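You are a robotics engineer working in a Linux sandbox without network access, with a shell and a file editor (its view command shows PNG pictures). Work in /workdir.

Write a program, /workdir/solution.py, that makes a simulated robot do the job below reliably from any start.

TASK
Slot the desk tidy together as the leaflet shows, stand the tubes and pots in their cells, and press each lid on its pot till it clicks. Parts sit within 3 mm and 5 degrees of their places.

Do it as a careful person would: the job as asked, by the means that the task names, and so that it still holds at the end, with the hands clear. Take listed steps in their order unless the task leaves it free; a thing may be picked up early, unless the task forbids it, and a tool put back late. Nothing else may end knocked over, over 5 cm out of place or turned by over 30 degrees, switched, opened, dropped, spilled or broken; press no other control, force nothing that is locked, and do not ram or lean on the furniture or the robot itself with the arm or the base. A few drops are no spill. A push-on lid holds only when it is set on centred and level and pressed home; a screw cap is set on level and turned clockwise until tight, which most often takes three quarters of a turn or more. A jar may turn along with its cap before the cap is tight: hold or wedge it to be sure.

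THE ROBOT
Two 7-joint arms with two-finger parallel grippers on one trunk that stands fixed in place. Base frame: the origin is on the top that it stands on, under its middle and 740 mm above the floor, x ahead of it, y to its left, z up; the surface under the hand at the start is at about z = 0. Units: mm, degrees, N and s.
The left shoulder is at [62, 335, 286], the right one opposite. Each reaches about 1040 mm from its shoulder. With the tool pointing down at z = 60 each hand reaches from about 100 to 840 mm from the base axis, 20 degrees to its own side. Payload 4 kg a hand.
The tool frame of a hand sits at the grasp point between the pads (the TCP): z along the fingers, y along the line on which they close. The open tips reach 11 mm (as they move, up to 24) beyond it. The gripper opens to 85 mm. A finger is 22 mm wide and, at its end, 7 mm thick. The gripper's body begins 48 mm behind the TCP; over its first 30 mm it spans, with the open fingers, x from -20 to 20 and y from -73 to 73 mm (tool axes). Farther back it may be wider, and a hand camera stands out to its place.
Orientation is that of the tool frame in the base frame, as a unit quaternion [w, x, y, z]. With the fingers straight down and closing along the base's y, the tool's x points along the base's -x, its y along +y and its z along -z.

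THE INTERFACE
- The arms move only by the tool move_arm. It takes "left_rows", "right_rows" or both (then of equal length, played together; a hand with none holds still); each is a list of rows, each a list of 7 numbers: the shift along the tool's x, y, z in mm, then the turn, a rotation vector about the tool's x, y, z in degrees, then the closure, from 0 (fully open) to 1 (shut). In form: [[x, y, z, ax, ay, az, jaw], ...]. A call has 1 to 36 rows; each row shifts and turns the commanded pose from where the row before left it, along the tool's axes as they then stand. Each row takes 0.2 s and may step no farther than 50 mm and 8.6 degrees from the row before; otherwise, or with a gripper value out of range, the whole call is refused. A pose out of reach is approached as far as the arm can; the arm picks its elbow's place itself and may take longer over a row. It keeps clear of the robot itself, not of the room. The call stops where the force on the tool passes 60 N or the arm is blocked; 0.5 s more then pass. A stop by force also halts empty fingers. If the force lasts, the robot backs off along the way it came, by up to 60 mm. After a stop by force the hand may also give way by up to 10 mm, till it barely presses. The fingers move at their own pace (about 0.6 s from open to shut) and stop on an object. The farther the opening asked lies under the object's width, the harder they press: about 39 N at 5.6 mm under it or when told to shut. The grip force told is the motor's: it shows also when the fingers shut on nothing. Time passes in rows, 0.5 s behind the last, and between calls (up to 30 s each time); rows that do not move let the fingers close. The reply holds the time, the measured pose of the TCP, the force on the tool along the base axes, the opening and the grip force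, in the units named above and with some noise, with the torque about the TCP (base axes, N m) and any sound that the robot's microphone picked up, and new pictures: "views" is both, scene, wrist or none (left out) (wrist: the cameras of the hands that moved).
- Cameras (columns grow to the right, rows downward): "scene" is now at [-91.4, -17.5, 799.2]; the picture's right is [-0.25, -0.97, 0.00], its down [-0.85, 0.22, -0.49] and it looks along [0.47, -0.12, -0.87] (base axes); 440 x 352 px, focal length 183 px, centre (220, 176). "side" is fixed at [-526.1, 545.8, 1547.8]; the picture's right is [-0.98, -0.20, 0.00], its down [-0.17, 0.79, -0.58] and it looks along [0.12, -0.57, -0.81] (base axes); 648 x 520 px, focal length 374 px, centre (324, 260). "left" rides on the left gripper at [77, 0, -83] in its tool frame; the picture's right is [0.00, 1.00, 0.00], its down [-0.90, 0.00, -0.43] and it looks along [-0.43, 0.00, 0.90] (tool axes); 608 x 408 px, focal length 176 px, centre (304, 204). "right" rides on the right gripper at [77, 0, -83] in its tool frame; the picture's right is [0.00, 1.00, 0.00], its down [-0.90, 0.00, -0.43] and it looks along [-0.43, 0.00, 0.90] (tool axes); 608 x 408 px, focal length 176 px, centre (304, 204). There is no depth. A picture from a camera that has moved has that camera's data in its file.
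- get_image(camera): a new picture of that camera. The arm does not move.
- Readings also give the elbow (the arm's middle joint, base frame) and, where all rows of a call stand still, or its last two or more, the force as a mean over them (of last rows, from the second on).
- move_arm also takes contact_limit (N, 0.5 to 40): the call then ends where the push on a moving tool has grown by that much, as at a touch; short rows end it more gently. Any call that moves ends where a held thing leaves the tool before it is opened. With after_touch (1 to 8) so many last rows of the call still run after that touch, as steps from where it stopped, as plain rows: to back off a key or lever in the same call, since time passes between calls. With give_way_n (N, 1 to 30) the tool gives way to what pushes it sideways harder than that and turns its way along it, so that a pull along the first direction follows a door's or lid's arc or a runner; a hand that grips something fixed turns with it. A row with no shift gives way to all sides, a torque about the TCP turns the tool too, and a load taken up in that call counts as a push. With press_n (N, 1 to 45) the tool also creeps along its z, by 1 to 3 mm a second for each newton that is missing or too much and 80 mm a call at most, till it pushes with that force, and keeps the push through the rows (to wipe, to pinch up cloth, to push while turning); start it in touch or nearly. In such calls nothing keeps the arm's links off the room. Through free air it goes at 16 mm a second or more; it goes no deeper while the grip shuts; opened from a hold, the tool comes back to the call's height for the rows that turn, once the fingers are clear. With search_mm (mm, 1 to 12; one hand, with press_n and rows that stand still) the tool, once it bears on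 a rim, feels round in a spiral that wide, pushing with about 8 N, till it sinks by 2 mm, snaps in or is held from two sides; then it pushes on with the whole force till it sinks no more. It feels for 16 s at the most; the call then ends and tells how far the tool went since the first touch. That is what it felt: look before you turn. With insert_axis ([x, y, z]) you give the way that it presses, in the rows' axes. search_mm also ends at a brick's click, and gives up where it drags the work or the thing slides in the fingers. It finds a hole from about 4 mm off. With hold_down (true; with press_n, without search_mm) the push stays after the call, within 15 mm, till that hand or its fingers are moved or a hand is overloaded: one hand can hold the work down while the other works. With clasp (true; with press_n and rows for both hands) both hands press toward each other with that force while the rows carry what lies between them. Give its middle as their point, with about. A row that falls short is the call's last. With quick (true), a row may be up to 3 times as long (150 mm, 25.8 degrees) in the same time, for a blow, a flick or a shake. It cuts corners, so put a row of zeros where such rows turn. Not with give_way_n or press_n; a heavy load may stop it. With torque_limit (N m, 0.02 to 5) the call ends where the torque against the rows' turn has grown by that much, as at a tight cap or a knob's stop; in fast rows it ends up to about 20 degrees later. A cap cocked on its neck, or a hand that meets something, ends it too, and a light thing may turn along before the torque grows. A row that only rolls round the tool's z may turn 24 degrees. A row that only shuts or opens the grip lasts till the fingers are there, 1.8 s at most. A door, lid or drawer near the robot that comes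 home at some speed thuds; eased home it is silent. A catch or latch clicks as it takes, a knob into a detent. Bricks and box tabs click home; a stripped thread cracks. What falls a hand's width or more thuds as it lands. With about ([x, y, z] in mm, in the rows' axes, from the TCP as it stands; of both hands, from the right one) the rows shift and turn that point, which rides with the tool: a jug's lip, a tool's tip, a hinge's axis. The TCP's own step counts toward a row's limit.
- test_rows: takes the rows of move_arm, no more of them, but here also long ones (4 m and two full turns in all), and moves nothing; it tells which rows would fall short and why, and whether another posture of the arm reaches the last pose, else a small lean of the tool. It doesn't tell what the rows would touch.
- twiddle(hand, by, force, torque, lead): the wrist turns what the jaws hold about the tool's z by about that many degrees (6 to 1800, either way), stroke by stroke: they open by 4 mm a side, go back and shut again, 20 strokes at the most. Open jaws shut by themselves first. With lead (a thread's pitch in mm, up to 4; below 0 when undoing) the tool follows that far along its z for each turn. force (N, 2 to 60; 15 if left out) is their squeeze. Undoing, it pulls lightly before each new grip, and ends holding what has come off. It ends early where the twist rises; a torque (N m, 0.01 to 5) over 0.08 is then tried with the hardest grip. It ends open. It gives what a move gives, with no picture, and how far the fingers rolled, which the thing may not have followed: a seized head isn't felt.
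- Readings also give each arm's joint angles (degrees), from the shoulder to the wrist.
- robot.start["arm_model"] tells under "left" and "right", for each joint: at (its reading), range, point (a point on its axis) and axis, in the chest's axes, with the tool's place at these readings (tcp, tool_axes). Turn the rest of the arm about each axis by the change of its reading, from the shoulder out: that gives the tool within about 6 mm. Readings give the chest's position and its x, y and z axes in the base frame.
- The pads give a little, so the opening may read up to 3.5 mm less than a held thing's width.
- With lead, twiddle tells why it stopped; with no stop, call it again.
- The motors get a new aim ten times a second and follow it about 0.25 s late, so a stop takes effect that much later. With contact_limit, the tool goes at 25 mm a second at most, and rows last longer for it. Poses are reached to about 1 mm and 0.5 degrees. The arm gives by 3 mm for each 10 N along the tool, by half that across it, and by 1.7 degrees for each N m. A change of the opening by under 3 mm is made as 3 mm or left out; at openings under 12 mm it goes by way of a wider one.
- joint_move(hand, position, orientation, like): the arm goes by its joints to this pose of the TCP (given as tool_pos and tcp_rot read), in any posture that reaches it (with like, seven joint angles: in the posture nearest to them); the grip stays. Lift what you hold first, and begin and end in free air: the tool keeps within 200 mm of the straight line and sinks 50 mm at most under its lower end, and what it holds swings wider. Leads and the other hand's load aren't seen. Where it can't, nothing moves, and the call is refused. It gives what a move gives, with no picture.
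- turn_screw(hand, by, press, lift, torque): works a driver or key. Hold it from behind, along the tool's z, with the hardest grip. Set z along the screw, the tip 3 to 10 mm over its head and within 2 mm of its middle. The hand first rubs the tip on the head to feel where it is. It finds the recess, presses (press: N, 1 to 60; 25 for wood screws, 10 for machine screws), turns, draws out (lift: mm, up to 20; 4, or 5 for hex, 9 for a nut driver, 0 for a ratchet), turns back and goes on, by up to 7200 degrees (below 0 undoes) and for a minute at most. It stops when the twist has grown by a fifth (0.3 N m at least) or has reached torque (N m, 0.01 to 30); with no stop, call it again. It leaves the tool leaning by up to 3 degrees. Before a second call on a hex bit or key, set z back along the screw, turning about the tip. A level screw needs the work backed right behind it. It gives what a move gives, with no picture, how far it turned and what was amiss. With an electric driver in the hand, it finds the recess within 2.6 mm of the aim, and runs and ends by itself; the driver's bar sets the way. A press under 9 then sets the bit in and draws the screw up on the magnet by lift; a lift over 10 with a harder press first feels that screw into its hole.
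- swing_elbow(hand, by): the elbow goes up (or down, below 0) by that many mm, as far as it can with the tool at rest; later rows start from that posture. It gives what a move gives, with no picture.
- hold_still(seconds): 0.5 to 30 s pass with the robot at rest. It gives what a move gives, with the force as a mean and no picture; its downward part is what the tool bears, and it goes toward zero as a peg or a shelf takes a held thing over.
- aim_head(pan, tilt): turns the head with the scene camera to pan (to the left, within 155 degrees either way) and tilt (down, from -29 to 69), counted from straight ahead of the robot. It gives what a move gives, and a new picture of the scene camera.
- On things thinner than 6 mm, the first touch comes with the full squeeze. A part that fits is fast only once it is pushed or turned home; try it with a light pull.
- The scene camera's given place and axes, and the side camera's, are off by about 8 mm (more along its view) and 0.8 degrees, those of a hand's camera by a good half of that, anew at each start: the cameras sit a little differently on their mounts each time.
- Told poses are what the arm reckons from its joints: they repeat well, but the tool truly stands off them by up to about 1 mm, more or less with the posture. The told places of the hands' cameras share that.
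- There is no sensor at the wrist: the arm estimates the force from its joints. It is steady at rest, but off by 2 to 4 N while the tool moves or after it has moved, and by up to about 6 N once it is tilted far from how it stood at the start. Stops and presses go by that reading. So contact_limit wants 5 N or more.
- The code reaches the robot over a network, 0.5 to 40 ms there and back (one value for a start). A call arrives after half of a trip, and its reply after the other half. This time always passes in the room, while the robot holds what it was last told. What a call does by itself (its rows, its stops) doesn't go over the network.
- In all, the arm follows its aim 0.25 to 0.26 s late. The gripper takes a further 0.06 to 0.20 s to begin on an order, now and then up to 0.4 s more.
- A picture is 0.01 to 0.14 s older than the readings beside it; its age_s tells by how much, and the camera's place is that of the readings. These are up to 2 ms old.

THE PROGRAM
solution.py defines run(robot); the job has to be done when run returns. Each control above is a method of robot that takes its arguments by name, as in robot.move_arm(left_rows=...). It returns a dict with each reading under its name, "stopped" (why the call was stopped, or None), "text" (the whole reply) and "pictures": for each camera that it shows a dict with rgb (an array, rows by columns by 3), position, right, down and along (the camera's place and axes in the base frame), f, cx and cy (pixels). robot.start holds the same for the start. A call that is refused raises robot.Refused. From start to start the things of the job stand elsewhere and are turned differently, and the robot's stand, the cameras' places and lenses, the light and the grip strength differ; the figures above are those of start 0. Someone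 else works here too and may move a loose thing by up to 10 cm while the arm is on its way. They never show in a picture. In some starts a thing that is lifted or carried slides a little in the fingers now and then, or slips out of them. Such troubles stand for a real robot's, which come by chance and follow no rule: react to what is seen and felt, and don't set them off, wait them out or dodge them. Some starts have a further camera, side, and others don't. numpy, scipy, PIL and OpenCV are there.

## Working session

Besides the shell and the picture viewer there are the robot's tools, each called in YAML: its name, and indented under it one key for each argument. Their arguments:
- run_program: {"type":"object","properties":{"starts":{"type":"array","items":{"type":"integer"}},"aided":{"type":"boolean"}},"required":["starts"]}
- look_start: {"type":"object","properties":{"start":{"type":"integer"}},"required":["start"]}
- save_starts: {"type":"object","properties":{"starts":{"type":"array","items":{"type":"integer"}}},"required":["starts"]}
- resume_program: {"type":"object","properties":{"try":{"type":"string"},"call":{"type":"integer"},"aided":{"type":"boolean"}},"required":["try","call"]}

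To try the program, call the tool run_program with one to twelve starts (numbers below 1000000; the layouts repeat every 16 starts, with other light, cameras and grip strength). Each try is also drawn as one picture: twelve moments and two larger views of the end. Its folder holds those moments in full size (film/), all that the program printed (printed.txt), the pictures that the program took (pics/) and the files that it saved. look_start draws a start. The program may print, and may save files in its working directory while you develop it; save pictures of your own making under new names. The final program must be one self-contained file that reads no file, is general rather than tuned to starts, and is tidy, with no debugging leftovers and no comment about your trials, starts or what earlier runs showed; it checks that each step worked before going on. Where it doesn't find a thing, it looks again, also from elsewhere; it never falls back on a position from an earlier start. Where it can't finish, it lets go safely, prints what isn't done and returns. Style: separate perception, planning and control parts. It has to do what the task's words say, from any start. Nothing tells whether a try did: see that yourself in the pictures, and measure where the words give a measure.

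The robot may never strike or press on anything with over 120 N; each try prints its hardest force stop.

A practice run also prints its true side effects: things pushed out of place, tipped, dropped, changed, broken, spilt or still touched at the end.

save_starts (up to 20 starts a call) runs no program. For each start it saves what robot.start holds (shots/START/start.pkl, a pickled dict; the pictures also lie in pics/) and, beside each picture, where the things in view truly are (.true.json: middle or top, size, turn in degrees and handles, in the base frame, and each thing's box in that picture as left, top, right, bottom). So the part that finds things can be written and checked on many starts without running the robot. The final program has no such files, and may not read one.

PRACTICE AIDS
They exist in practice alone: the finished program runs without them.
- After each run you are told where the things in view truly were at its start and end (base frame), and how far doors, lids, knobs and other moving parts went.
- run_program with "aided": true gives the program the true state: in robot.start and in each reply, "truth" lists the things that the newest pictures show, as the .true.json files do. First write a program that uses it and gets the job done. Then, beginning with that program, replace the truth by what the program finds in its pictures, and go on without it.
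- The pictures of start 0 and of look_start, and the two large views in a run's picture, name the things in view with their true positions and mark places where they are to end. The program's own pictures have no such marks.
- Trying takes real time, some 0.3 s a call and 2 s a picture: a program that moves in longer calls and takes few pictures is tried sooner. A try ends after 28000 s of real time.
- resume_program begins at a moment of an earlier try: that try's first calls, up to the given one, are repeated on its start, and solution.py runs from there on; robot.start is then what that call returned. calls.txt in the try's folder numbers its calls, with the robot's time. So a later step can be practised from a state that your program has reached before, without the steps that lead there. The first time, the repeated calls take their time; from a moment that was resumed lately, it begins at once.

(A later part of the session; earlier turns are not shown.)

run_program:
  starts: [24,25,26,27,28,29,30,31]
  aided: true

```text
start 24: the program ran to its end; ended at 24 s after 12 calls; force stops 0; side effects: none; picture: runs/011_start24/film.png
truly, at the start (base frame, mm): grooved base middle [202.0, 18.0, 8.0], turned 117.0 degrees; sloping panel middle [355.0, 263.0, 43.0], turned -90.0 degrees; sloping panel middle [355.0, 229.0, 43.0], turned -90.0 degrees; sloping panel middle [355.0, 195.0, 43.0], turned -90.0 degrees; sloping panel middle [355.0, 161.0, 43.0], turned -90.0 degrees; low slotted panel middle [436.0, 0.0, 23.0], turned -90.0 degrees; medium slotted panel middle [470.0, 0.0, 30.0], turned -90.0 degrees; tall slotted panel middle [504.0, 0.0, 37.0], turned -90.0 degrees; blue pen tube middle [513.0, -268.0, 56.0], turned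 -125.0 degrees; teal pen tube middle [496.0, -161.0, 50.0], turned 161.0 degrees; purple pen tube middle [376.0, -147.0, 44.0], turned -110.0 degrees; red little pot middle [375.0, 87.0, 31.0], turned -72.0 degrees; orange little pot middle [296.0, -192.0, 31.0], turned -15.0 degrees; yellow little pot middle [336.0, -293.0, 31.0], turned 27.0 degrees; red pot lid middle [175.0, 219.0, 13.0], turned -20.0 degrees; orange pot lid middle [420.0, 308.0, 13.0], turned -66.0 degrees
truly, at the end (base frame, mm): grooved base middle [202.0, 18.0, 8.0], turned 117.0 degrees; sloping panel middle [355.0, 263.0, 43.0], turned -90.0 degrees; sloping panel middle [355.0, 229.0, 43.0], turned -90.0 degrees; sloping panel middle [355.0, 195.0, 43.0], turned -90.0 degrees; sloping panel middle [355.0, 161.0, 43.0], turned -90.0 degrees; low slotted panel middle [436.0, 0.0, 23.0], turned -90.0 degrees; medium slotted panel middle [470.0, 0.0, 30.0], turned -90.0 degrees; tall slotted panel middle [504.0, 0.0, 37.0], turned -90.0 degrees; blue pen tube middle [513.0, -268.0, 56.0], turned -125.0 degrees; teal pen tube middle [496.0, -161.0, 50.0], turned 161.0 degrees; purple pen tube middle [376.0, -147.0, 44.0], turned -110.0 degrees; red little pot middle [375.0, 87.0, 31.0], turned -72.0 degrees; orange little pot middle [296.0, -192.0, 31.0], turned -15.0 degrees; yellow little pot middle [336.0, -293.0, 31.0], turned 27.0 degrees; red pot lid middle [175.0, 219.0, 13.0], turned -20.0 degrees; orange pot lid middle [420.0, 308.0, 13.0], turned -66.0 degrees
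24 172 195

start 25: the program ran to its end; ended at 31 s after 12 calls; force stops 0; side effects: none; picture: runs/011_start25/film.png
truly, at the start (base frame, mm): grooved base middle [327.0, -75.0, 8.0], turned -94.0 degrees; sloping panel middle [355.0, 163.0, 43.0], turned -90.0 degrees; sloping panel middle [355.0, 129.0, 43.0], turned -90.0 degrees; sloping panel middle [355.0, 95.0, 43.0], turned -90.0 degrees; sloping panel middle [355.0, 61.0, 43.0], turned -90.0 degrees; low slotted panel middle [436.0, -100.0, 23.0], turned -90.0 degrees; medium slotted panel middle [470.0, -100.0, 30.0], turned -90.0 degrees; tall slotted panel middle [504.0, -100.0, 37.0], turned -90.0 degrees; blue pen tube middle [486.0, -276.0, 56.0], turned -76.0 degrees; teal pen tube middle [270.0, -322.0, 50.0], turned 73.0 degrees; purple pen tube middle [361.0, -226.0, 44.0], turned -154.0 degrees; red little pot middle [198.0, -233.0, 31.0], turned -57.0 degrees; orange little pot middle [161.0, -131.0, 31.0], turned -34.0 degrees; yellow little pot middle [402.0, -354.0, 31.0], turned 113.0 degrees; red pot lid middle [115.0, -1.0, 13.0], turned 41.0 degrees; orange pot lid middle [476.0, 77.0, 13.0], turned 81.0 degrees
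truly, at the end (base frame, mm): grooved base middle [327.0, -75.0, 8.0], turned -94.0 degrees; sloping panel middle [355.0, 163.0, 43.0], turned -90.0 degrees; sloping panel middle [355.0, 129.0, 43.0], turned -90.0 degrees; sloping panel middle [355.0, 95.0, 43.0], turned -90.0 degrees; sloping panel middle [355.0, 61.0, 43.0], turned -90.0 degrees; low slotted panel middle [436.0, -100.0, 23.0], turned -90.0 degrees; medium slotted panel middle [470.0, -100.0, 30.0], turned -90.0 degrees; tall slotted panel middle [504.0, -100.0, 37.0], turned -90.0 degrees; blue pen tube middle [486.0, -276.0, 56.0], turned -76.0 degrees; teal pen tube middle [270.0, -322.0, 50.0], turned 73.0 degrees; purple pen tube middle [361.0, -226.0, 44.0], turned -154.0 degrees; red little pot middle [198.0, -233.0, 31.0], turned -57.0 degrees; orange little pot middle [161.0, -131.0, 31.0], turned -34.0 degrees; yellow little pot middle [402.0, -354.0, 31.0], turned 113.0 degrees; red pot lid middle [115.0, -1.0, 13.0], turned 41.0 degrees; orange pot lid middle [476.0, 77.0, 13.0], turned 81.0 degrees
31 156 188

start 26: the program ran to its end; ended at 24 s after 12 calls; force stops 0; side effects: none; picture: runs/011_start26/film.png
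truly, at the start (base frame, mm): grooved base middle [333.0, 15.0, 8.0], turned -88.0 degrees; sloping panel middle [355.0, 263.0, 43.0], turned -90.0 degrees; sloping panel middle [355.0, 229.0, 43.0], turned -90.0 degrees; sloping panel middle [355.0, 195.0, 43.0], turned -90.0 degrees; sloping panel middle [355.0, 161.0, 43.0], turned -90.0 degrees; low slotted panel middle [436.0, 0.0, 23.0], turned -90.0 degrees; medium slotted panel middle [470.0, 0.0, 30.0], turned -90.0 degrees; tall slotted panel middle [504.0, 0.0, 37.0], turned -90.0 degrees; blue pen tube middle [333.0, -306.0, 56.0], turned -151.0 degrees; teal pen tube middle [411.0, -260.0, 50.0], turned 49.0 degrees; purple pen tube middle [100.0, 87.0, 44.0], turned -77.0 degrees; red little pot middle [166.0, -59.0, 31.0], turned -156.0 degrees; orange little pot middle [288.0, -179.0, 31.0], turned -42.0 degrees; yellow little pot middle [98.0, -147.0, 31.0], turned 44.0 degrees; red pot lid middle [200.0, 109.0, 13.0], turned 15.0 degrees; orange pot lid middle [383.0, -166.0, 13.0], turned -162.0 degrees
truly, at the end (base frame, mm): grooved base middle [333.0, 15.0, 8.0], turned -88.0 degrees; sloping panel middle [355.0, 263.0, 43.0], turned -90.0 degrees; sloping panel middle [355.0, 229.0, 43.0], turned -90.0 degrees; sloping panel middle [355.0, 195.0, 43.0], turned -90.0 degrees; sloping panel middle [355.0, 161.0, 43.0], turned -90.0 degrees; low slotted panel middle [436.0, 0.0, 23.0], turned -90.0 degrees; medium slotted panel middle [470.0, 0.0, 30.0], turned -90.0 degrees; tall slotted panel middle [504.0, 0.0, 37.0], turned -90.0 degrees; blue pen tube middle [333.0, -306.0, 56.0], turned -151.0 degrees; teal pen tube middle [411.0, -260.0, 50.0], turned 49.0 degrees; purple pen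 tube middle [100.0, 87.0, 44.0], turned -77.0 degrees; red little pot middle [166.0, -59.0, 31.0], turned -156.0 degrees; orange little pot middle [288.0, -179.0, 31.0], turned -42.0 degrees; yellow little pot middle [98.0, -147.0, 31.0], turned 44.0 degrees; red pot lid middle [200.0, 109.0, 13.0], turned 15.0 degrees; orange pot lid middle [383.0, -166.0, 13.0], turned -162.0 degrees
24 154 177

start 27: the program ran to its end; ended at 23 s after 12 calls; force stops 0; side effects: none; picture: runs/011_start27/film.png
truly, at the start (base frame, mm): grooved base middle [310.0, -54.0, 8.0], turned -86.0 degrees; sloping panel middle [355.0, 213.0, 43.0], turned -90.0 degrees; sloping panel middle [355.0, 179.0, 43.0], turned -90.0 degrees; sloping panel middle [355.0, 145.0, 43.0], turned -90.0 degrees; sloping panel middle [355.0, 111.0, 43.0], turned -90.0 degrees; low slotted panel middle [436.0, -50.0, 23.0], turned -90.0 degrees; medium slotted panel middle [470.0, -50.0, 30.0], turned -90.0 degrees; tall slotted panel middle [504.0, -50.0, 37.0], turned -90.0 degrees; blue pen tube middle [574.0, -342.0, 56.0], turned -114.0 degrees; teal pen tube middle [470.0, -226.0, 50.0], turned -97.0 degrees; purple pen tube middle [375.0, -238.0, 44.0], turned -7.0 degrees; red little pot middle [168.0, -248.0, 31.0], turned 24.0 degrees; orange little pot middle [164.0, -167.0, 31.0], turned 118.0 degrees; yellow little pot middle [495.0, -314.0, 31.0], turned -78.0 degrees; red pot lid middle [124.0, 59.0, 13.0], turned -70.0 degrees; orange pot lid middle [478.0, 91.0, 13.0], turned -90.0 degrees
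truly, at the end (base frame, mm): grooved base middle [310.0, -54.0, 8.0], turned -86.0 degrees; sloping panel middle [355.0, 213.0, 43.0], turned -90.0 degrees; sloping panel middle [355.0, 179.0, 43.0], turned -90.0 degrees; sloping panel middle [355.0, 145.0, 43.0], turned -90.0 degrees; sloping panel middle [355.0, 111.0, 43.0], turned -90.0 degrees; low slotted panel middle [436.0, -50.0, 23.0], turned -90.0 degrees; medium slotted panel middle [470.0, -50.0, 30.0], turned -90.0 degrees; tall slotted panel middle [504.0, -50.0, 37.0], turned -90.0 degrees; blue pen tube middle [574.0, -342.0, 56.0], turned -114.0 degrees; teal pen tube middle [470.0, -226.0, 50.0], turned -97.0 degrees; purple pen tube middle [375.0, -238.0, 44.0], turned -7.0 degrees; red little pot middle [168.0, -248.0, 31.0], turned 24.0 degrees; orange little pot middle [164.0, -167.0, 31.0], turned 118.0 degrees; yellow little pot middle [495.0, -314.0, 31.0], turned -78.0 degrees; red pot lid middle [124.0, 59.0, 13.0], turned -70.0 degrees; orange pot lid middle [478.0, 91.0, 13.0], turned -90.0 degrees
23 157 180

start 28: the program ran to its end; ended at 24 s after 12 calls; force stops 0; side effects: none; picture: runs/011_start28/film.png
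truly, at the start (base frame, mm): grooved base middle [313.0, -84.0, 8.0], turned -89.0 degrees; sloping panel middle [355.0, 163.0, 43.0], turned -90.0 degrees; sloping panel middle [355.0, 129.0, 43.0], turned -90.0 degrees; sloping panel middle [355.0, 95.0, 43.0], turned -90.0 degrees; sloping panel middle [355.0, 61.0, 43.0], turned -90.0 degrees; low slotted panel middle [436.0, -100.0, 23.0], turned -90.0 degrees; medium slotted panel middle [470.0, -100.0, 30.0], turned -90.0 degrees; tall slotted panel middle [504.0, -100.0, 37.0], turned -90.0 degrees; blue pen tube middle [525.0, -405.0, 56.0], turned -66.0 degrees; teal pen tube middle [425.0, -320.0, 50.0], turned -115.0 degrees; purple pen tube middle [375.0, -231.0, 44.0], turned 68.0 degrees; red little pot middle [154.0, -196.0, 31.0], turned 124.0 degrees; orange little pot middle [243.0, -246.0, 31.0], turned 39.0 degrees; yellow little pot middle [180.0, -395.0, 31.0], turned -66.0 degrees; red pot lid middle [107.0, -86.0, 13.0], turned -58.0 degrees; orange pot lid middle [611.0, 173.0, 13.0], turned 156.0 degrees
truly, at the end (base frame, mm): grooved base middle [313.0, -84.0, 8.0], turned -89.0 degrees; sloping panel middle [355.0, 163.0, 43.0], turned -90.0 degrees; sloping panel middle [355.0, 129.0, 43.0], turned -90.0 degrees; sloping panel middle [355.0, 95.0, 43.0], turned -90.0 degrees; sloping panel middle [355.0, 61.0, 43.0], turned -90.0 degrees; low slotted panel middle [436.0, -100.0, 23.0], turned -90.0 degrees; medium slotted panel middle [470.0, -100.0, 30.0], turned -90.0 degrees; tall slotted panel middle [504.0, -100.0, 37.0], turned -90.0 degrees; blue pen tube middle [525.0, -405.0, 56.0], turned -66.0 degrees; teal pen tube middle [425.0, -320.0, 50.0], turned -115.0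 degrees; purple pen tube middle [375.0, -231.0, 44.0], turned 68.0 degrees; red little pot middle [154.0, -196.0, 31.0], turned 124.0 degrees; orange little pot middle [243.0, -246.0, 31.0], turned 39.0 degrees; yellow little pot middle [180.0, -395.0, 31.0], turned -66.0 degrees; red pot lid middle [107.0, -86.0, 13.0], turned -58.0 degrees; orange pot lid middle [611.0, 173.0, 13.0], turned 156.0 degrees
24 172 195

start 29: the program ran to its end; ended at 25 s after 12 calls; force stops 0; side effects: none; picture: runs/011_start29/film.png
truly, at the start (base frame, mm): grooved base middle [283.0, 14.0, 8.0], turned -90.0 degrees; sloping panel middle [355.0, 263.0, 43.0], turned -90.0 degrees; sloping panel middle [355.0, 229.0, 43.0], turned -90.0 degrees; sloping panel middle [355.0, 195.0, 43.0], turned -90.0 degrees; sloping panel middle [355.0, 161.0, 43.0], turned -90.0 degrees; low slotted panel middle [436.0, 0.0, 23.0], turned -90.0 degrees; medium slotted panel middle [470.0, 0.0, 30.0], turned -90.0 degrees; tall slotted panel middle [504.0, 0.0, 37.0], turned -90.0 degrees; blue pen tube middle [470.0, -197.0, 56.0], turned -111.0 degrees; teal pen tube middle [244.0, -133.0, 50.0], turned -137.0 degrees; purple pen tube middle [375.0, -231.0, 44.0], turned 90.0 degrees; red little pot middle [527.0, -282.0, 31.0], turned 36.0 degrees; orange little pot middle [147.0, 87.0, 31.0], turned 47.0 degrees; yellow little pot middle [107.0, -113.0, 31.0], turned -146.0 degrees; red pot lid middle [166.0, 176.0, 13.0], turned -65.0 degrees; orange pot lid middle [490.0, 222.0, 13.0], turned 177.0 degrees
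truly, at the end (base frame, mm): grooved base middle [283.0, 14.0, 8.0], turned -90.0 degrees; sloping panel middle [355.0, 263.0, 43.0], turned -90.0 degrees; sloping panel middle [355.0, 229.0, 43.0], turned -90.0 degrees; sloping panel middle [355.0, 195.0, 43.0], turned -90.0 degrees; sloping panel middle [355.0, 161.0, 43.0], turned -90.0 degrees; low slotted panel middle [436.0, 0.0, 23.0], turned -90.0 degrees; medium slotted panel middle [470.0, 0.0, 30.0], turned -90.0 degrees; tall slotted panel middle [504.0, 0.0, 37.0], turned -90.0 degrees; blue pen tube middle [470.0, -197.0, 56.0], turned -111.0 degrees; teal pen tube middle [244.0, -133.0, 50.0], turned -137.0 degrees; purple pen tube middle [375.0, -231.0, 44.0], turned 90.0 degrees; red little pot middle [527.0, -282.0, 31.0], turned 36.0 degrees; orange little pot middle [147.0, 87.0, 31.0], turned 47.0 degrees; yellow little pot middle [107.0, -113.0, 31.0], turned -146.0 degrees; red pot lid middle [166.0, 176.0, 13.0], turned -65.0 degrees; orange pot lid middle [490.0, 222.0, 13.0], turned 177.0 degrees
25 176 199

start 30: the program ran to its end; ended at 30 s after 12 calls; force stops 0; side effects: none; picture: runs/011_start30/film.png
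truly, at the start (base frame, mm): grooved base middle [309.0, -80.0, 8.0], turned -87.0 degrees; sloping panel middle [355.0, 163.0, 43.0], turned -90.0 degrees; sloping panel middle [355.0, 129.0, 43.0], turned -90.0 degrees; sloping panel middle [355.0, 95.0, 43.0], turned -90.0 degrees; sloping panel middle [355.0, 61.0, 43.0], turned -90.0 degrees; low slotted panel middle [436.0, -100.0, 23.0], turned -90.0 degrees; medium slotted panel middle [470.0, -100.0, 30.0], turned -90.0 degrees; tall slotted panel middle [504.0, -100.0, 37.0], turned -90.0 degrees; blue pen tube middle [305.0, -238.0, 56.0], turned -35.0 degrees; teal pen tube middle [450.0, -419.0, 50.0], turned -161.0 degrees; purple pen tube middle [449.0, -302.0, 44.0], turned -118.0 degrees; red little pot middle [259.0, -322.0, 31.0], turned -110.0 degrees; orange little pot middle [146.0, -148.0, 31.0], turned 96.0 degrees; yellow little pot middle [358.0, -367.0, 31.0], turned 124.0 degrees; red pot lid middle [167.0, 74.0, 13.0], turned 160.0 degrees; orange pot lid middle [483.0, 56.0, 13.0], turned 19.0 degrees
truly, at the end (base frame, mm): grooved base middle [309.0, -80.0, 8.0], turned -87.0 degrees; sloping panel middle [355.0, 163.0, 43.0], turned -90.0 degrees; sloping panel middle [355.0, 129.0, 43.0], turned -90.0 degrees; sloping panel middle [355.0, 95.0, 43.0], turned -90.0 degrees; sloping panel middle [355.0, 61.0, 43.0], turned -90.0 degrees; low slotted panel middle [436.0, -100.0, 23.0], turned -90.0 degrees; medium slotted panel middle [470.0, -100.0, 30.0], turned -90.0 degrees; tall slotted panel middle [504.0, -100.0, 37.0], turned -90.0 degrees; blue pen tube middle [305.0, -238.0, 56.0], turned -35.0 degrees; teal pen tube middle [450.0, -419.0, 50.0], turned -161.0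 degrees; purple pen tube middle [449.0, -302.0, 44.0], turned -118.0 degrees; red little pot middle [259.0, -322.0, 31.0], turned -110.0 degrees; orange little pot middle [146.0, -148.0, 31.0], turned 96.0 degrees; yellow little pot middle [358.0, -367.0, 31.0], turned 124.0 degrees; red pot lid middle [167.0, 74.0, 13.0], turned 160.0 degrees; orange pot lid middle [483.0, 56.0, 13.0], turned 19.0 degrees
30 155 183

start 31: the program ran to its end; ended at 23 s after 12 calls; force stops 0; side effects: none; picture: runs/011_start31/film.png
truly, at the start (base frame, mm): grooved base middle [299.0, -38.0, 8.0], turned -88.0 degrees; sloping panel middle [355.0, 213.0, 43.0], turned -90.0 degrees; sloping panel middle [355.0, 179.0, 43.0], turned -90.0 degrees; sloping panel middle [355.0, 145.0, 43.0], turned -90.0 degrees; sloping panel middle [355.0, 111.0, 43.0], turned -90.0 degrees; low slotted panel middle [436.0, -50.0, 23.0], turned -90.0 degrees; medium slotted panel middle [470.0, -50.0, 30.0], turned -90.0 degrees; tall slotted panel middle [504.0, -50.0, 37.0], turned -90.0 degrees; blue pen tube middle [433.0, -235.0, 56.0], turned -96.0 degrees; teal pen tube middle [439.0, -364.0, 50.0], turned -179.0 degrees; purple pen tube middle [163.0, -24.0, 44.0], turned -173.0 degrees; red little pot middle [236.0, -233.0, 31.0], turned -99.0 degrees; orange little pot middle [308.0, -198.0, 31.0], turned -32.0 degrees; yellow little pot middle [574.0, -318.0, 31.0], turned -42.0 degrees; red pot lid middle [146.0, 187.0, 13.0], turned 56.0 degrees; orange pot lid middle [481.0, 92.0, 13.0], turned -6.0 degrees
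truly, at the end (base frame, mm): grooved base middle [299.0, -38.0, 8.0], turned -88.0 degrees; sloping panel middle [355.0, 213.0, 43.0], turned -90.0 degrees; sloping panel middle [355.0, 179.0, 43.0], turned -90.0 degrees; sloping panel middle [355.0, 145.0, 43.0], turned -90.0 degrees; sloping panel middle [355.0, 111.0, 43.0], turned -90.0 degrees; low slotted panel middle [436.0, -50.0, 23.0], turned -90.0 degrees; medium slotted panel middle [470.0, -50.0, 30.0], turned -90.0 degrees; tall slotted panel middle [504.0, -50.0, 37.0], turned -90.0 degrees; blue pen tube middle [433.0, -235.0, 56.0], turned -96.0 degrees; teal pen tube middle [439.0, -364.0, 50.0], turned -179.0 degrees; purple pen tube middle [163.0, -24.0, 44.0], turned -173.0 degrees; red little pot middle [236.0, -233.0, 31.0], turned -99.0 degrees; orange little pot middle [308.0, -198.0, 31.0], turned -32.0 degrees; yellow little pot middle [574.0, -318.0, 31.0], turned -42.0 degrees; red pot lid middle [146.0, 187.0, 13.0], turned 56.0 degrees; orange pot lid middle [481.0, 92.0, 13.0], turned -6.0 degrees
23 178 200
```

```bash
cd /workdir; python3 - <<'EOF'
s=open('dev/dv.py').read()
s=s.replace("def rundir(n): return sorted(glob.glob(f'/workdir/runs/{int(n):03d}_*'))[0]","""def rundir(n):
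    if isinstance(n,tuple): return sorted(glob.glob(f'/workdir/runs/{int(n[0]):03d}_start{n[1]}'))[0]
    if isinstance(n,str): return sorted(glob.glob(f'/workdir/runs/*_start{n}'))[-1]
    return sorted(glob.glob(f'/workdir/runs/{int(n):03d}_*'))[0]
def truth(s):
    import json
    return {(t['name'] if t['name']!='sloping panel' else f"sl{i}"):t for i,t in enumerate(json.load(open(f'/workdir/shots/{s%16}/pics/000_scene.true.json'))['things'])}""")
open('dev/dv.py','w').write(s)
EOF
cat > dev/t.py <<'EOF'
from dv import *
ims=[]
for n in range(16,32):
    v=views(str(n))[0]
    ys=truth(n)['low slotted panel']['centre'][1]
    a=unit(np.array([192.,0,250]))
    fr=Pose([548,ys,0],np.array([[0,-1,0],a,np.cross([0,-1,0],a)]).T)
    ims.append(flat(v,fr,(-230,230),(-10,215),res=1.1,gain=1.4,grid=0))
save('pics/m.png',ims,3)
EOF
python3 dev/t.py
```

```text
(no output)
```

View /workdir/pics/m.png

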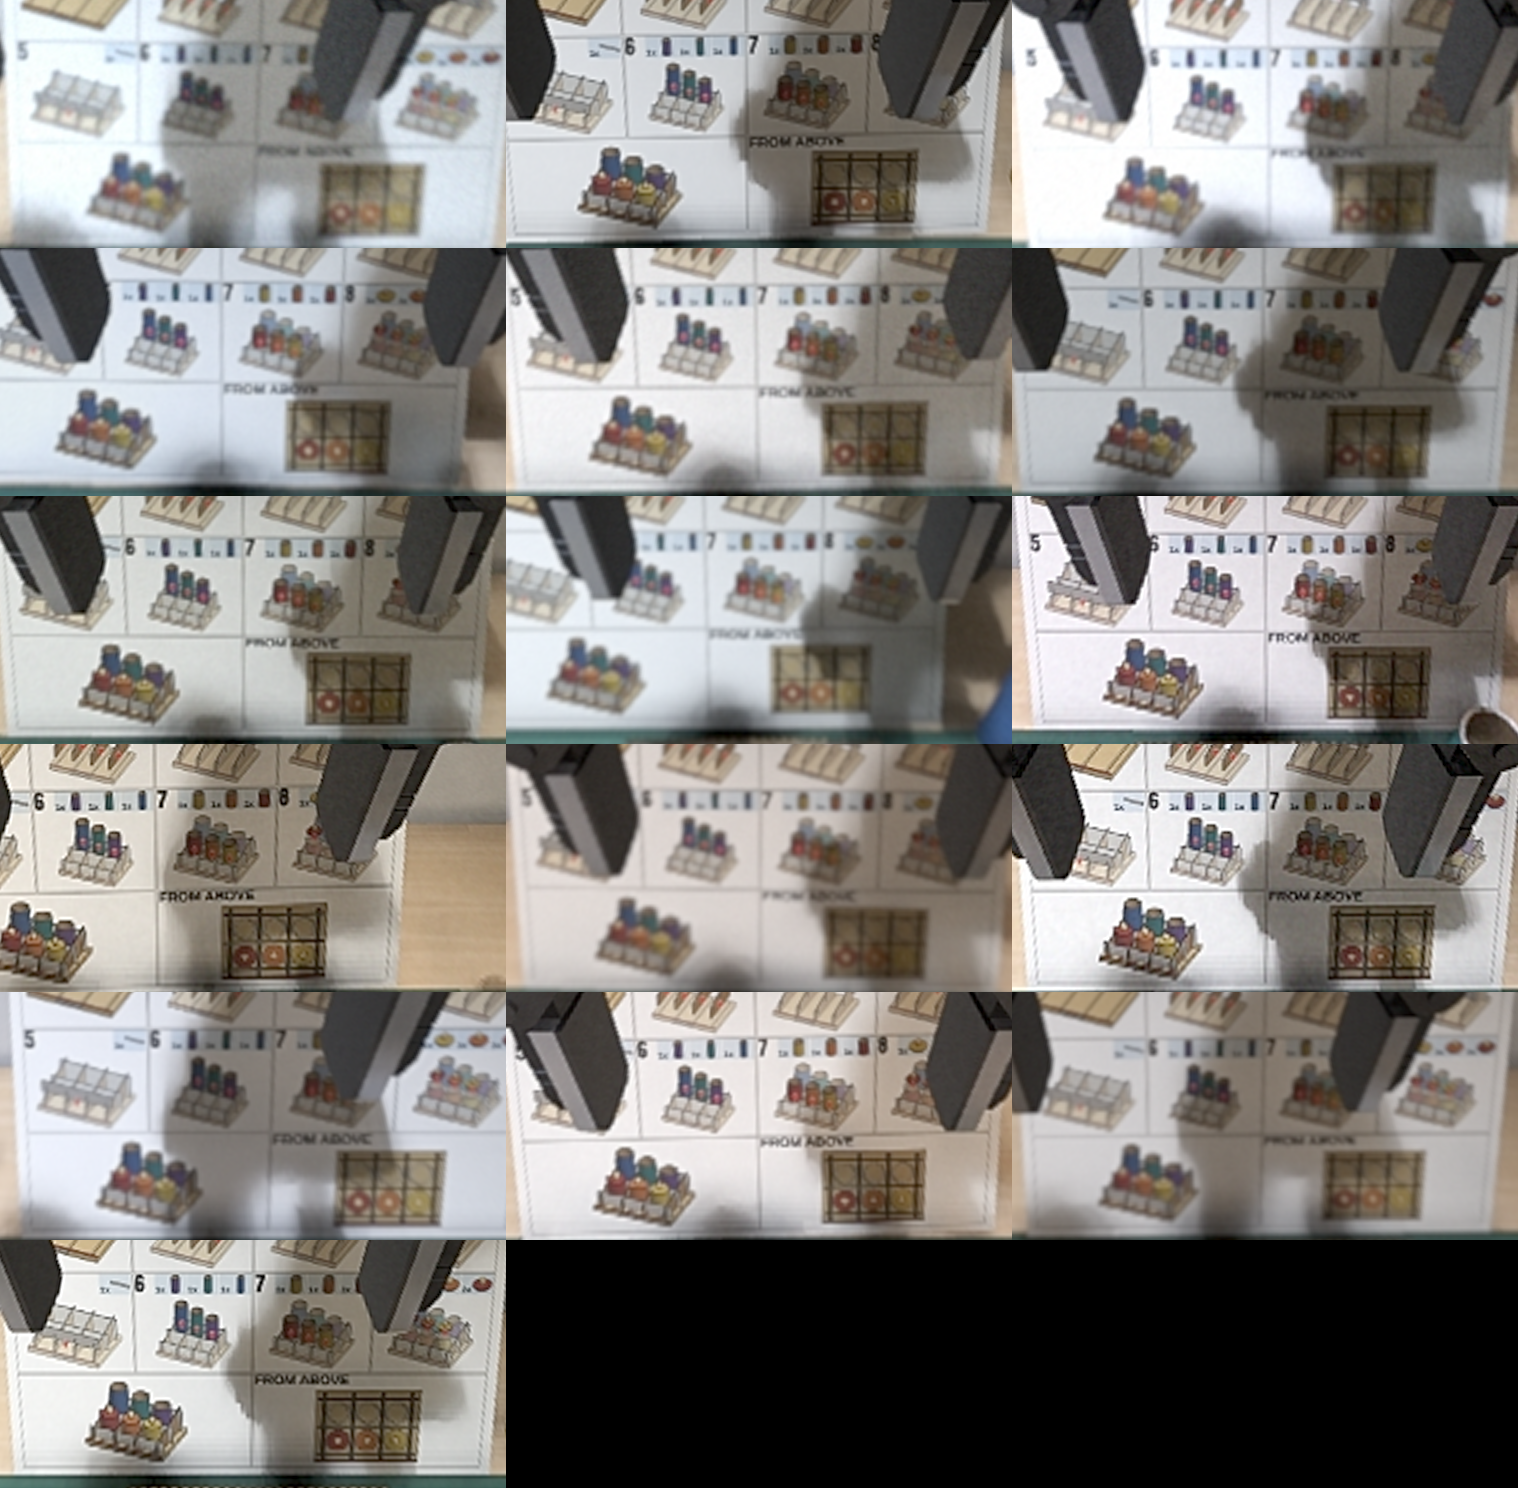

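```bash
cd /workdir; cat > dev/t.py <<'EOF'
from dv import *
ims=[]
for n in (16,21,28):
    ims+=[pic(v,.8,crop=(70,0,538,330)) for v in views(str(n))[1:]]
save('pics/m.png',ims,4)
EOF
python3 dev/t.py
```

```text
(no output)
```

View /workdir/pics/m.png

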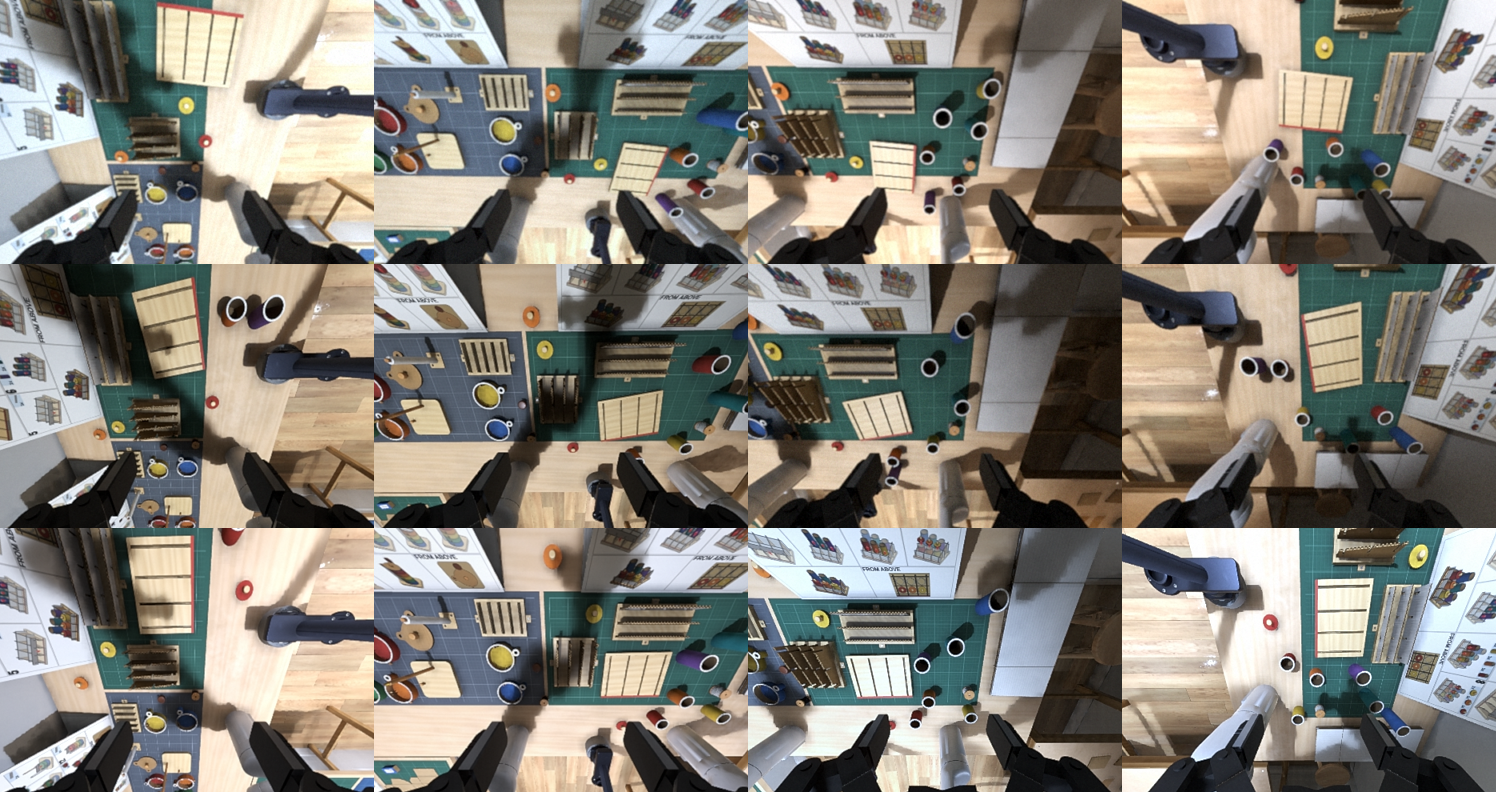

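```bash
cd /workdir; cat > dev/src/22_search.py <<'EOF'
class Area:
    """A grid over a part of the table."""

    def __init__(self, low, high, step=2.0):
        self.step = step
        self.x, self.y = np.meshgrid(np.arange(low[0], high[0], step), np.arange(low[1], high[1], step))

    def slopes(self, views, z, mix):
        """Which way the colour mix rises at the height z, as a mean over the views that show the place."""
        points = np.stack([self.x, self.y, np.full_like(self.x, z)], -1)
        total, seen = np.zeros((2, *self.x.shape), np.float32), np.zeros(self.x.shape, np.float32)
        for view in views:
            pixels = view.project(points)
            shown = view.pick(view.free, pixels, cv2.INTER_NEAREST) * (view.grain(points) < 5.0)
            if shown.any():
                image = cv2.GaussianBlur(view.pick(np.log(view.rgb + 12.0) @ np.float32(mix), pixels), (0, 0), 0.8)
                slope = np.array(np.gradient(image, self.step)[::-1])
                total += shown * slope / (np.hypot(*slope) + 0.025)
                seen += shown
        return total / np.maximum(seen, min(len(views), 2.0))

    def search(self, views, edges, yaws=(0.0,), count=1, apart=20.0):
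        """The places, best first, where a thing's level edges agree with the views: (score, pose) pairs."""
        kinds, kind = np.unique(np.c_[edges.points[:, 2], edges.mix], axis=0, return_inverse=True)
        slopes = [self.slopes(views, row[0], row[1:]) for row in kinds]
        radius = math.ceil(np.linalg.norm(edges.points[:, :2], axis=1).max() / self.step) + 1
        best, best_yaw = np.full(self.x.shape, -1.0), np.zeros(self.x.shape)
        for yaw in yaws:
            cells = np.round(edges.points @ about_z(yaw).T / self.step).astype(int) + radius
            across, score = edges.across @ about_z(yaw).T, 0.0
            for index, slope in enumerate(slopes):
                chosen = kind.ravel() == index
                for axis in (0, 1):
                    kernel = np.zeros((2 * radius + 1,) * 2, np.float32)
                    np.add.at(kernel, (cells[chosen, 1], cells[chosen, 0]), -across[chosen, axis] / len(edges))
                    score = score + cv2.filter2D(slope[axis], -1, kernel, borderType=cv2.BORDER_CONSTANT)
            best_yaw[score > best] = yaw
            best = np.maximum(best, score)
        found = []
        for _ in range(count):
            at = np.unravel_index(best.argmax(), best.shape)
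            found.append((float(best[at]), level(self.x[at], self.y[at], 0.0, best_yaw[at])))
            best[np.hypot(self.x - self.x[at], self.y - self.y[at]) < apart] = -1.0
        return found


def around(place, radius, step=2.0):
    return Area(place[:2] - radius, place[:2] + radius, step)


TABLE = ((-40.0, -520.0), (700.0, 440.0))


EOF
python3 - <<'EOF'
p='dev/src/20_view.py'
s=open(p).read()
s=s.replace('''    def pick(self, image''','''    def grain(self, points):
        """How long a stretch of a level face one pixel covers at each point."""
        way = points - self.camera.pos
        depth = np.maximum(way @ self.camera.rot[:, 2], 1.0)
        return np.sqrt(depth ** 3 / np.maximum(-way[..., 2], 1.0)) / self.focal

    def pick(self, image''')
open(p,'w').write(s)
EOF
cat >> dev/src/25_base.py <<'EOF'
def find_bare_base(view):
    """The base's pose from one view, and the share of its edges that the view bears out."""
    plain = BASE_EDGES[BASE_EDGES.label != RED_EDGE]
    (_, guess), = Area(*TABLE, 3.0).search([view], plain, np.arange(0.0, 180.0, 3.0))
    fits = [fit_edges([view], BASE_EDGES, guess.nudged([0, 0, 0, 0, 0, yaw]), (60, 60, 10, 0, 0, 30), (3, 2, 2))
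            for yaw in (0.0, 180.0)]
    return max(fits, key=lambda fit: fit.count(RED_EDGE))


EOF
cat > dev/t.py <<'EOF'
from dv import *
import time
for n in range(16,32):
    T=truth(n)['grooved base']; out=[]
    for v in views(str(n))[1:]:
        t=time.time(); f=find_bare_base(v)
        out.append(f"{f.pose.pos[0]-T['centre'][0]:5.0f}{f.pose.pos[1]-T['centre'][1]:5.0f}{f.pose.pos[2]:4.0f}{wrap(f.pose.yaw-T['yaw']):5.0f} {f.share():.2f} {f.count():3d} {f.count(RED_EDGE):3d}")
    print(n,' |'.join(out),round(time.time()-t,1))
EOF
python3 dev/t.py
```

```text
16    -7   -4   7    0 0.97 411 105 |    6    0  14   -0 0.99 357 106 |    7   -5   5    0 0.87 345  80 |    2    4   4    0 0.99 418 100 0.5
17     0   -3   9   -0 0.98 417 102 |    5   -0  11   -0 0.97 413 106 |    3   -5  -1   -1 1.00 423 106 |    4   -2  -0   -1 0.99 420 102 0.5
18    -3    2  -1   -0 0.99 421 106 |    1   -1   5   -0 0.98 414 106 |   -2   -9   6  180 0.85 352  52 |    7   -2   2 -180 0.87 369  55 0.5
19    -7   -2   9   -1 0.96 405 100 |    4   -3  16   -1 0.97 357 104 |   -6   -4   2   -0 0.99 358  99 |   -1   -6  -1    0 0.92 389 106 0.5
20     3   -4   8    0 0.84 357  44 |    8   -1  10    1 0.82 268  66 |    6   -1   9   -1 0.82 274  64 |    0    1  10   -0 0.86 363  46 0.5
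21    -4   -3   6    0 1.00 423 106 |    7   -3  11    0 1.00 424 106 |    3    0  -2   -0 0.99 420 102 |   -2    0   1   -0 1.00 424 106 0.5
22    -8    2   0   -0 0.96 406  88 |    1   -6   1   -0 0.85 346  57 |    6    2  -4   -0 0.93 379 106 |   -1    5  -3   -0 1.00 423 106 0.4
23    -4    7   0   -1 0.98 414 101 |   -7   -1   5   -1 0.97 410 102 |   -2    1   2   -1 1.00 424 106 |   -1   -3  -1   -1 1.00 388 102 0.4
24     1    7  -2    1 0.90 381  63 |   -3    3   0    1 0.78 317  64 |    6    1   3    0 0.94 338 105 |    2    2   3    0 1.00 360  82 0.4
25    -1   -6   6    0 0.99 421 103 |    6   -0   5    0 1.00 424 106 |   -5    7  -0    0 0.99 420 102 |   -7   -4  -3    0 1.00 424 106 0.5
26    -2   -3   1   -0 0.99 419 105 |    2    2   3    0 1.00 423 105 |   -6    1   8    0 1.00 424 106 |   -3   -5  -2    1 1.00 389 105 0.5
27    -1   -1  -1    0 1.00 423 106 |    3    0   0    0 1.00 422 106 |    8   -2   5   -1 1.00 424 106 |    5    7   7   -0 1.00 423 105 0.4
28    -2  -10  18    0 1.00 424 106 |   10   -1  16    0 1.00 422 106 |    0   -3  -1    0 1.00 422 104 |    0   -3  -6    0 1.00 424 106 0.5
29    -2   -2  -1    0 1.00 424 106 |    3   -0   1    0 0.97 413  95 |    0   -3   9   -0 1.00 423 105 |   -1   -2   9   -0 0.93 339 102 0.5
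30     3    6  -5   -0 1.00 424 106 |   -4    5  -2   -0 0.98 417 102 |   -5    0  -8    0 1.00 423 106 |   -4   -4  -8   -0 1.00 424 106 0.5
31    -3    2   9    0 0.99 421 106 |   -2   -3   8    0 0.98 415 106 |   -4   -6   4   -0 1.00 424 106 |    5   -5   2    0 1.00 422 104 0.4
```

```bash
cd /workdir; cat > dev/t.py <<'EOF'
from dv import *
V=views(7)
print([(i,v.tool.pos.round(),round(v.tool.heading)) for i,v in enumerate(V)])
ims=[]
# face-on rectification of the first sloping panel and of the low slotted panel
fs=Pose([355,59,6],np.array([[1,0,0],[0,0,1],[0,-1,0]]).T)
for i in (6,9): ims.append(flat(V[i],fs,(-80,80),(-5,85),res=4.5,gain=1.5))
fl=Pose([506,-100,6],np.array([[0,1,0],[0,0,1],[1,0,0]]).T)
ims.append(flat(V[8],fl,(-60,100),(-5,75),res=4.5,gain=1.5))
fl=Pose([434,-100,6],np.array([[0,-1,0],[0,0,1],[-1,0,0]]).T)
ims.append(flat(V[0],fl,(-60,100),(-5,75),res=4.5,gain=1.5))
save('pics/m.png',ims,2)
EOF
python3 dev/t.py
```

```text
[(0, array([ 230., -179.,  184.]), -9), (1, array([291., -66., 145.]), -9), (2, array([ 168., -124.,  175.]), 81), (3, array([296., -85., 140.]), 81), (4, array([ 212., -116.,  155.]), -189), (5, array([ 218., -132.,  155.]), -129), (6, array([353., 126., 164.]), -270), (7, array([339., 112., 164.]), -180), (8, array([ 454., -100.,  164.]), -180), (9, array([469., -86., 164.]), -270), (10, array([368., 111., 164.]), 0), (11, array([353.,  60., 125.]), 0), (12, array([355.,  61.,  66.]), 0), (13, array([355.,  61.,  66.]), 0), (14, array([355.,  61., 181.]), 0), (15, array([ 313., -127.,  101.]), 84), (16, array([ 285., -124.,  100.]), 85), (17, array([ 286., -105.,   86.]), 85), (18, array([ 313., -127.,   82.]), 85)]
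```

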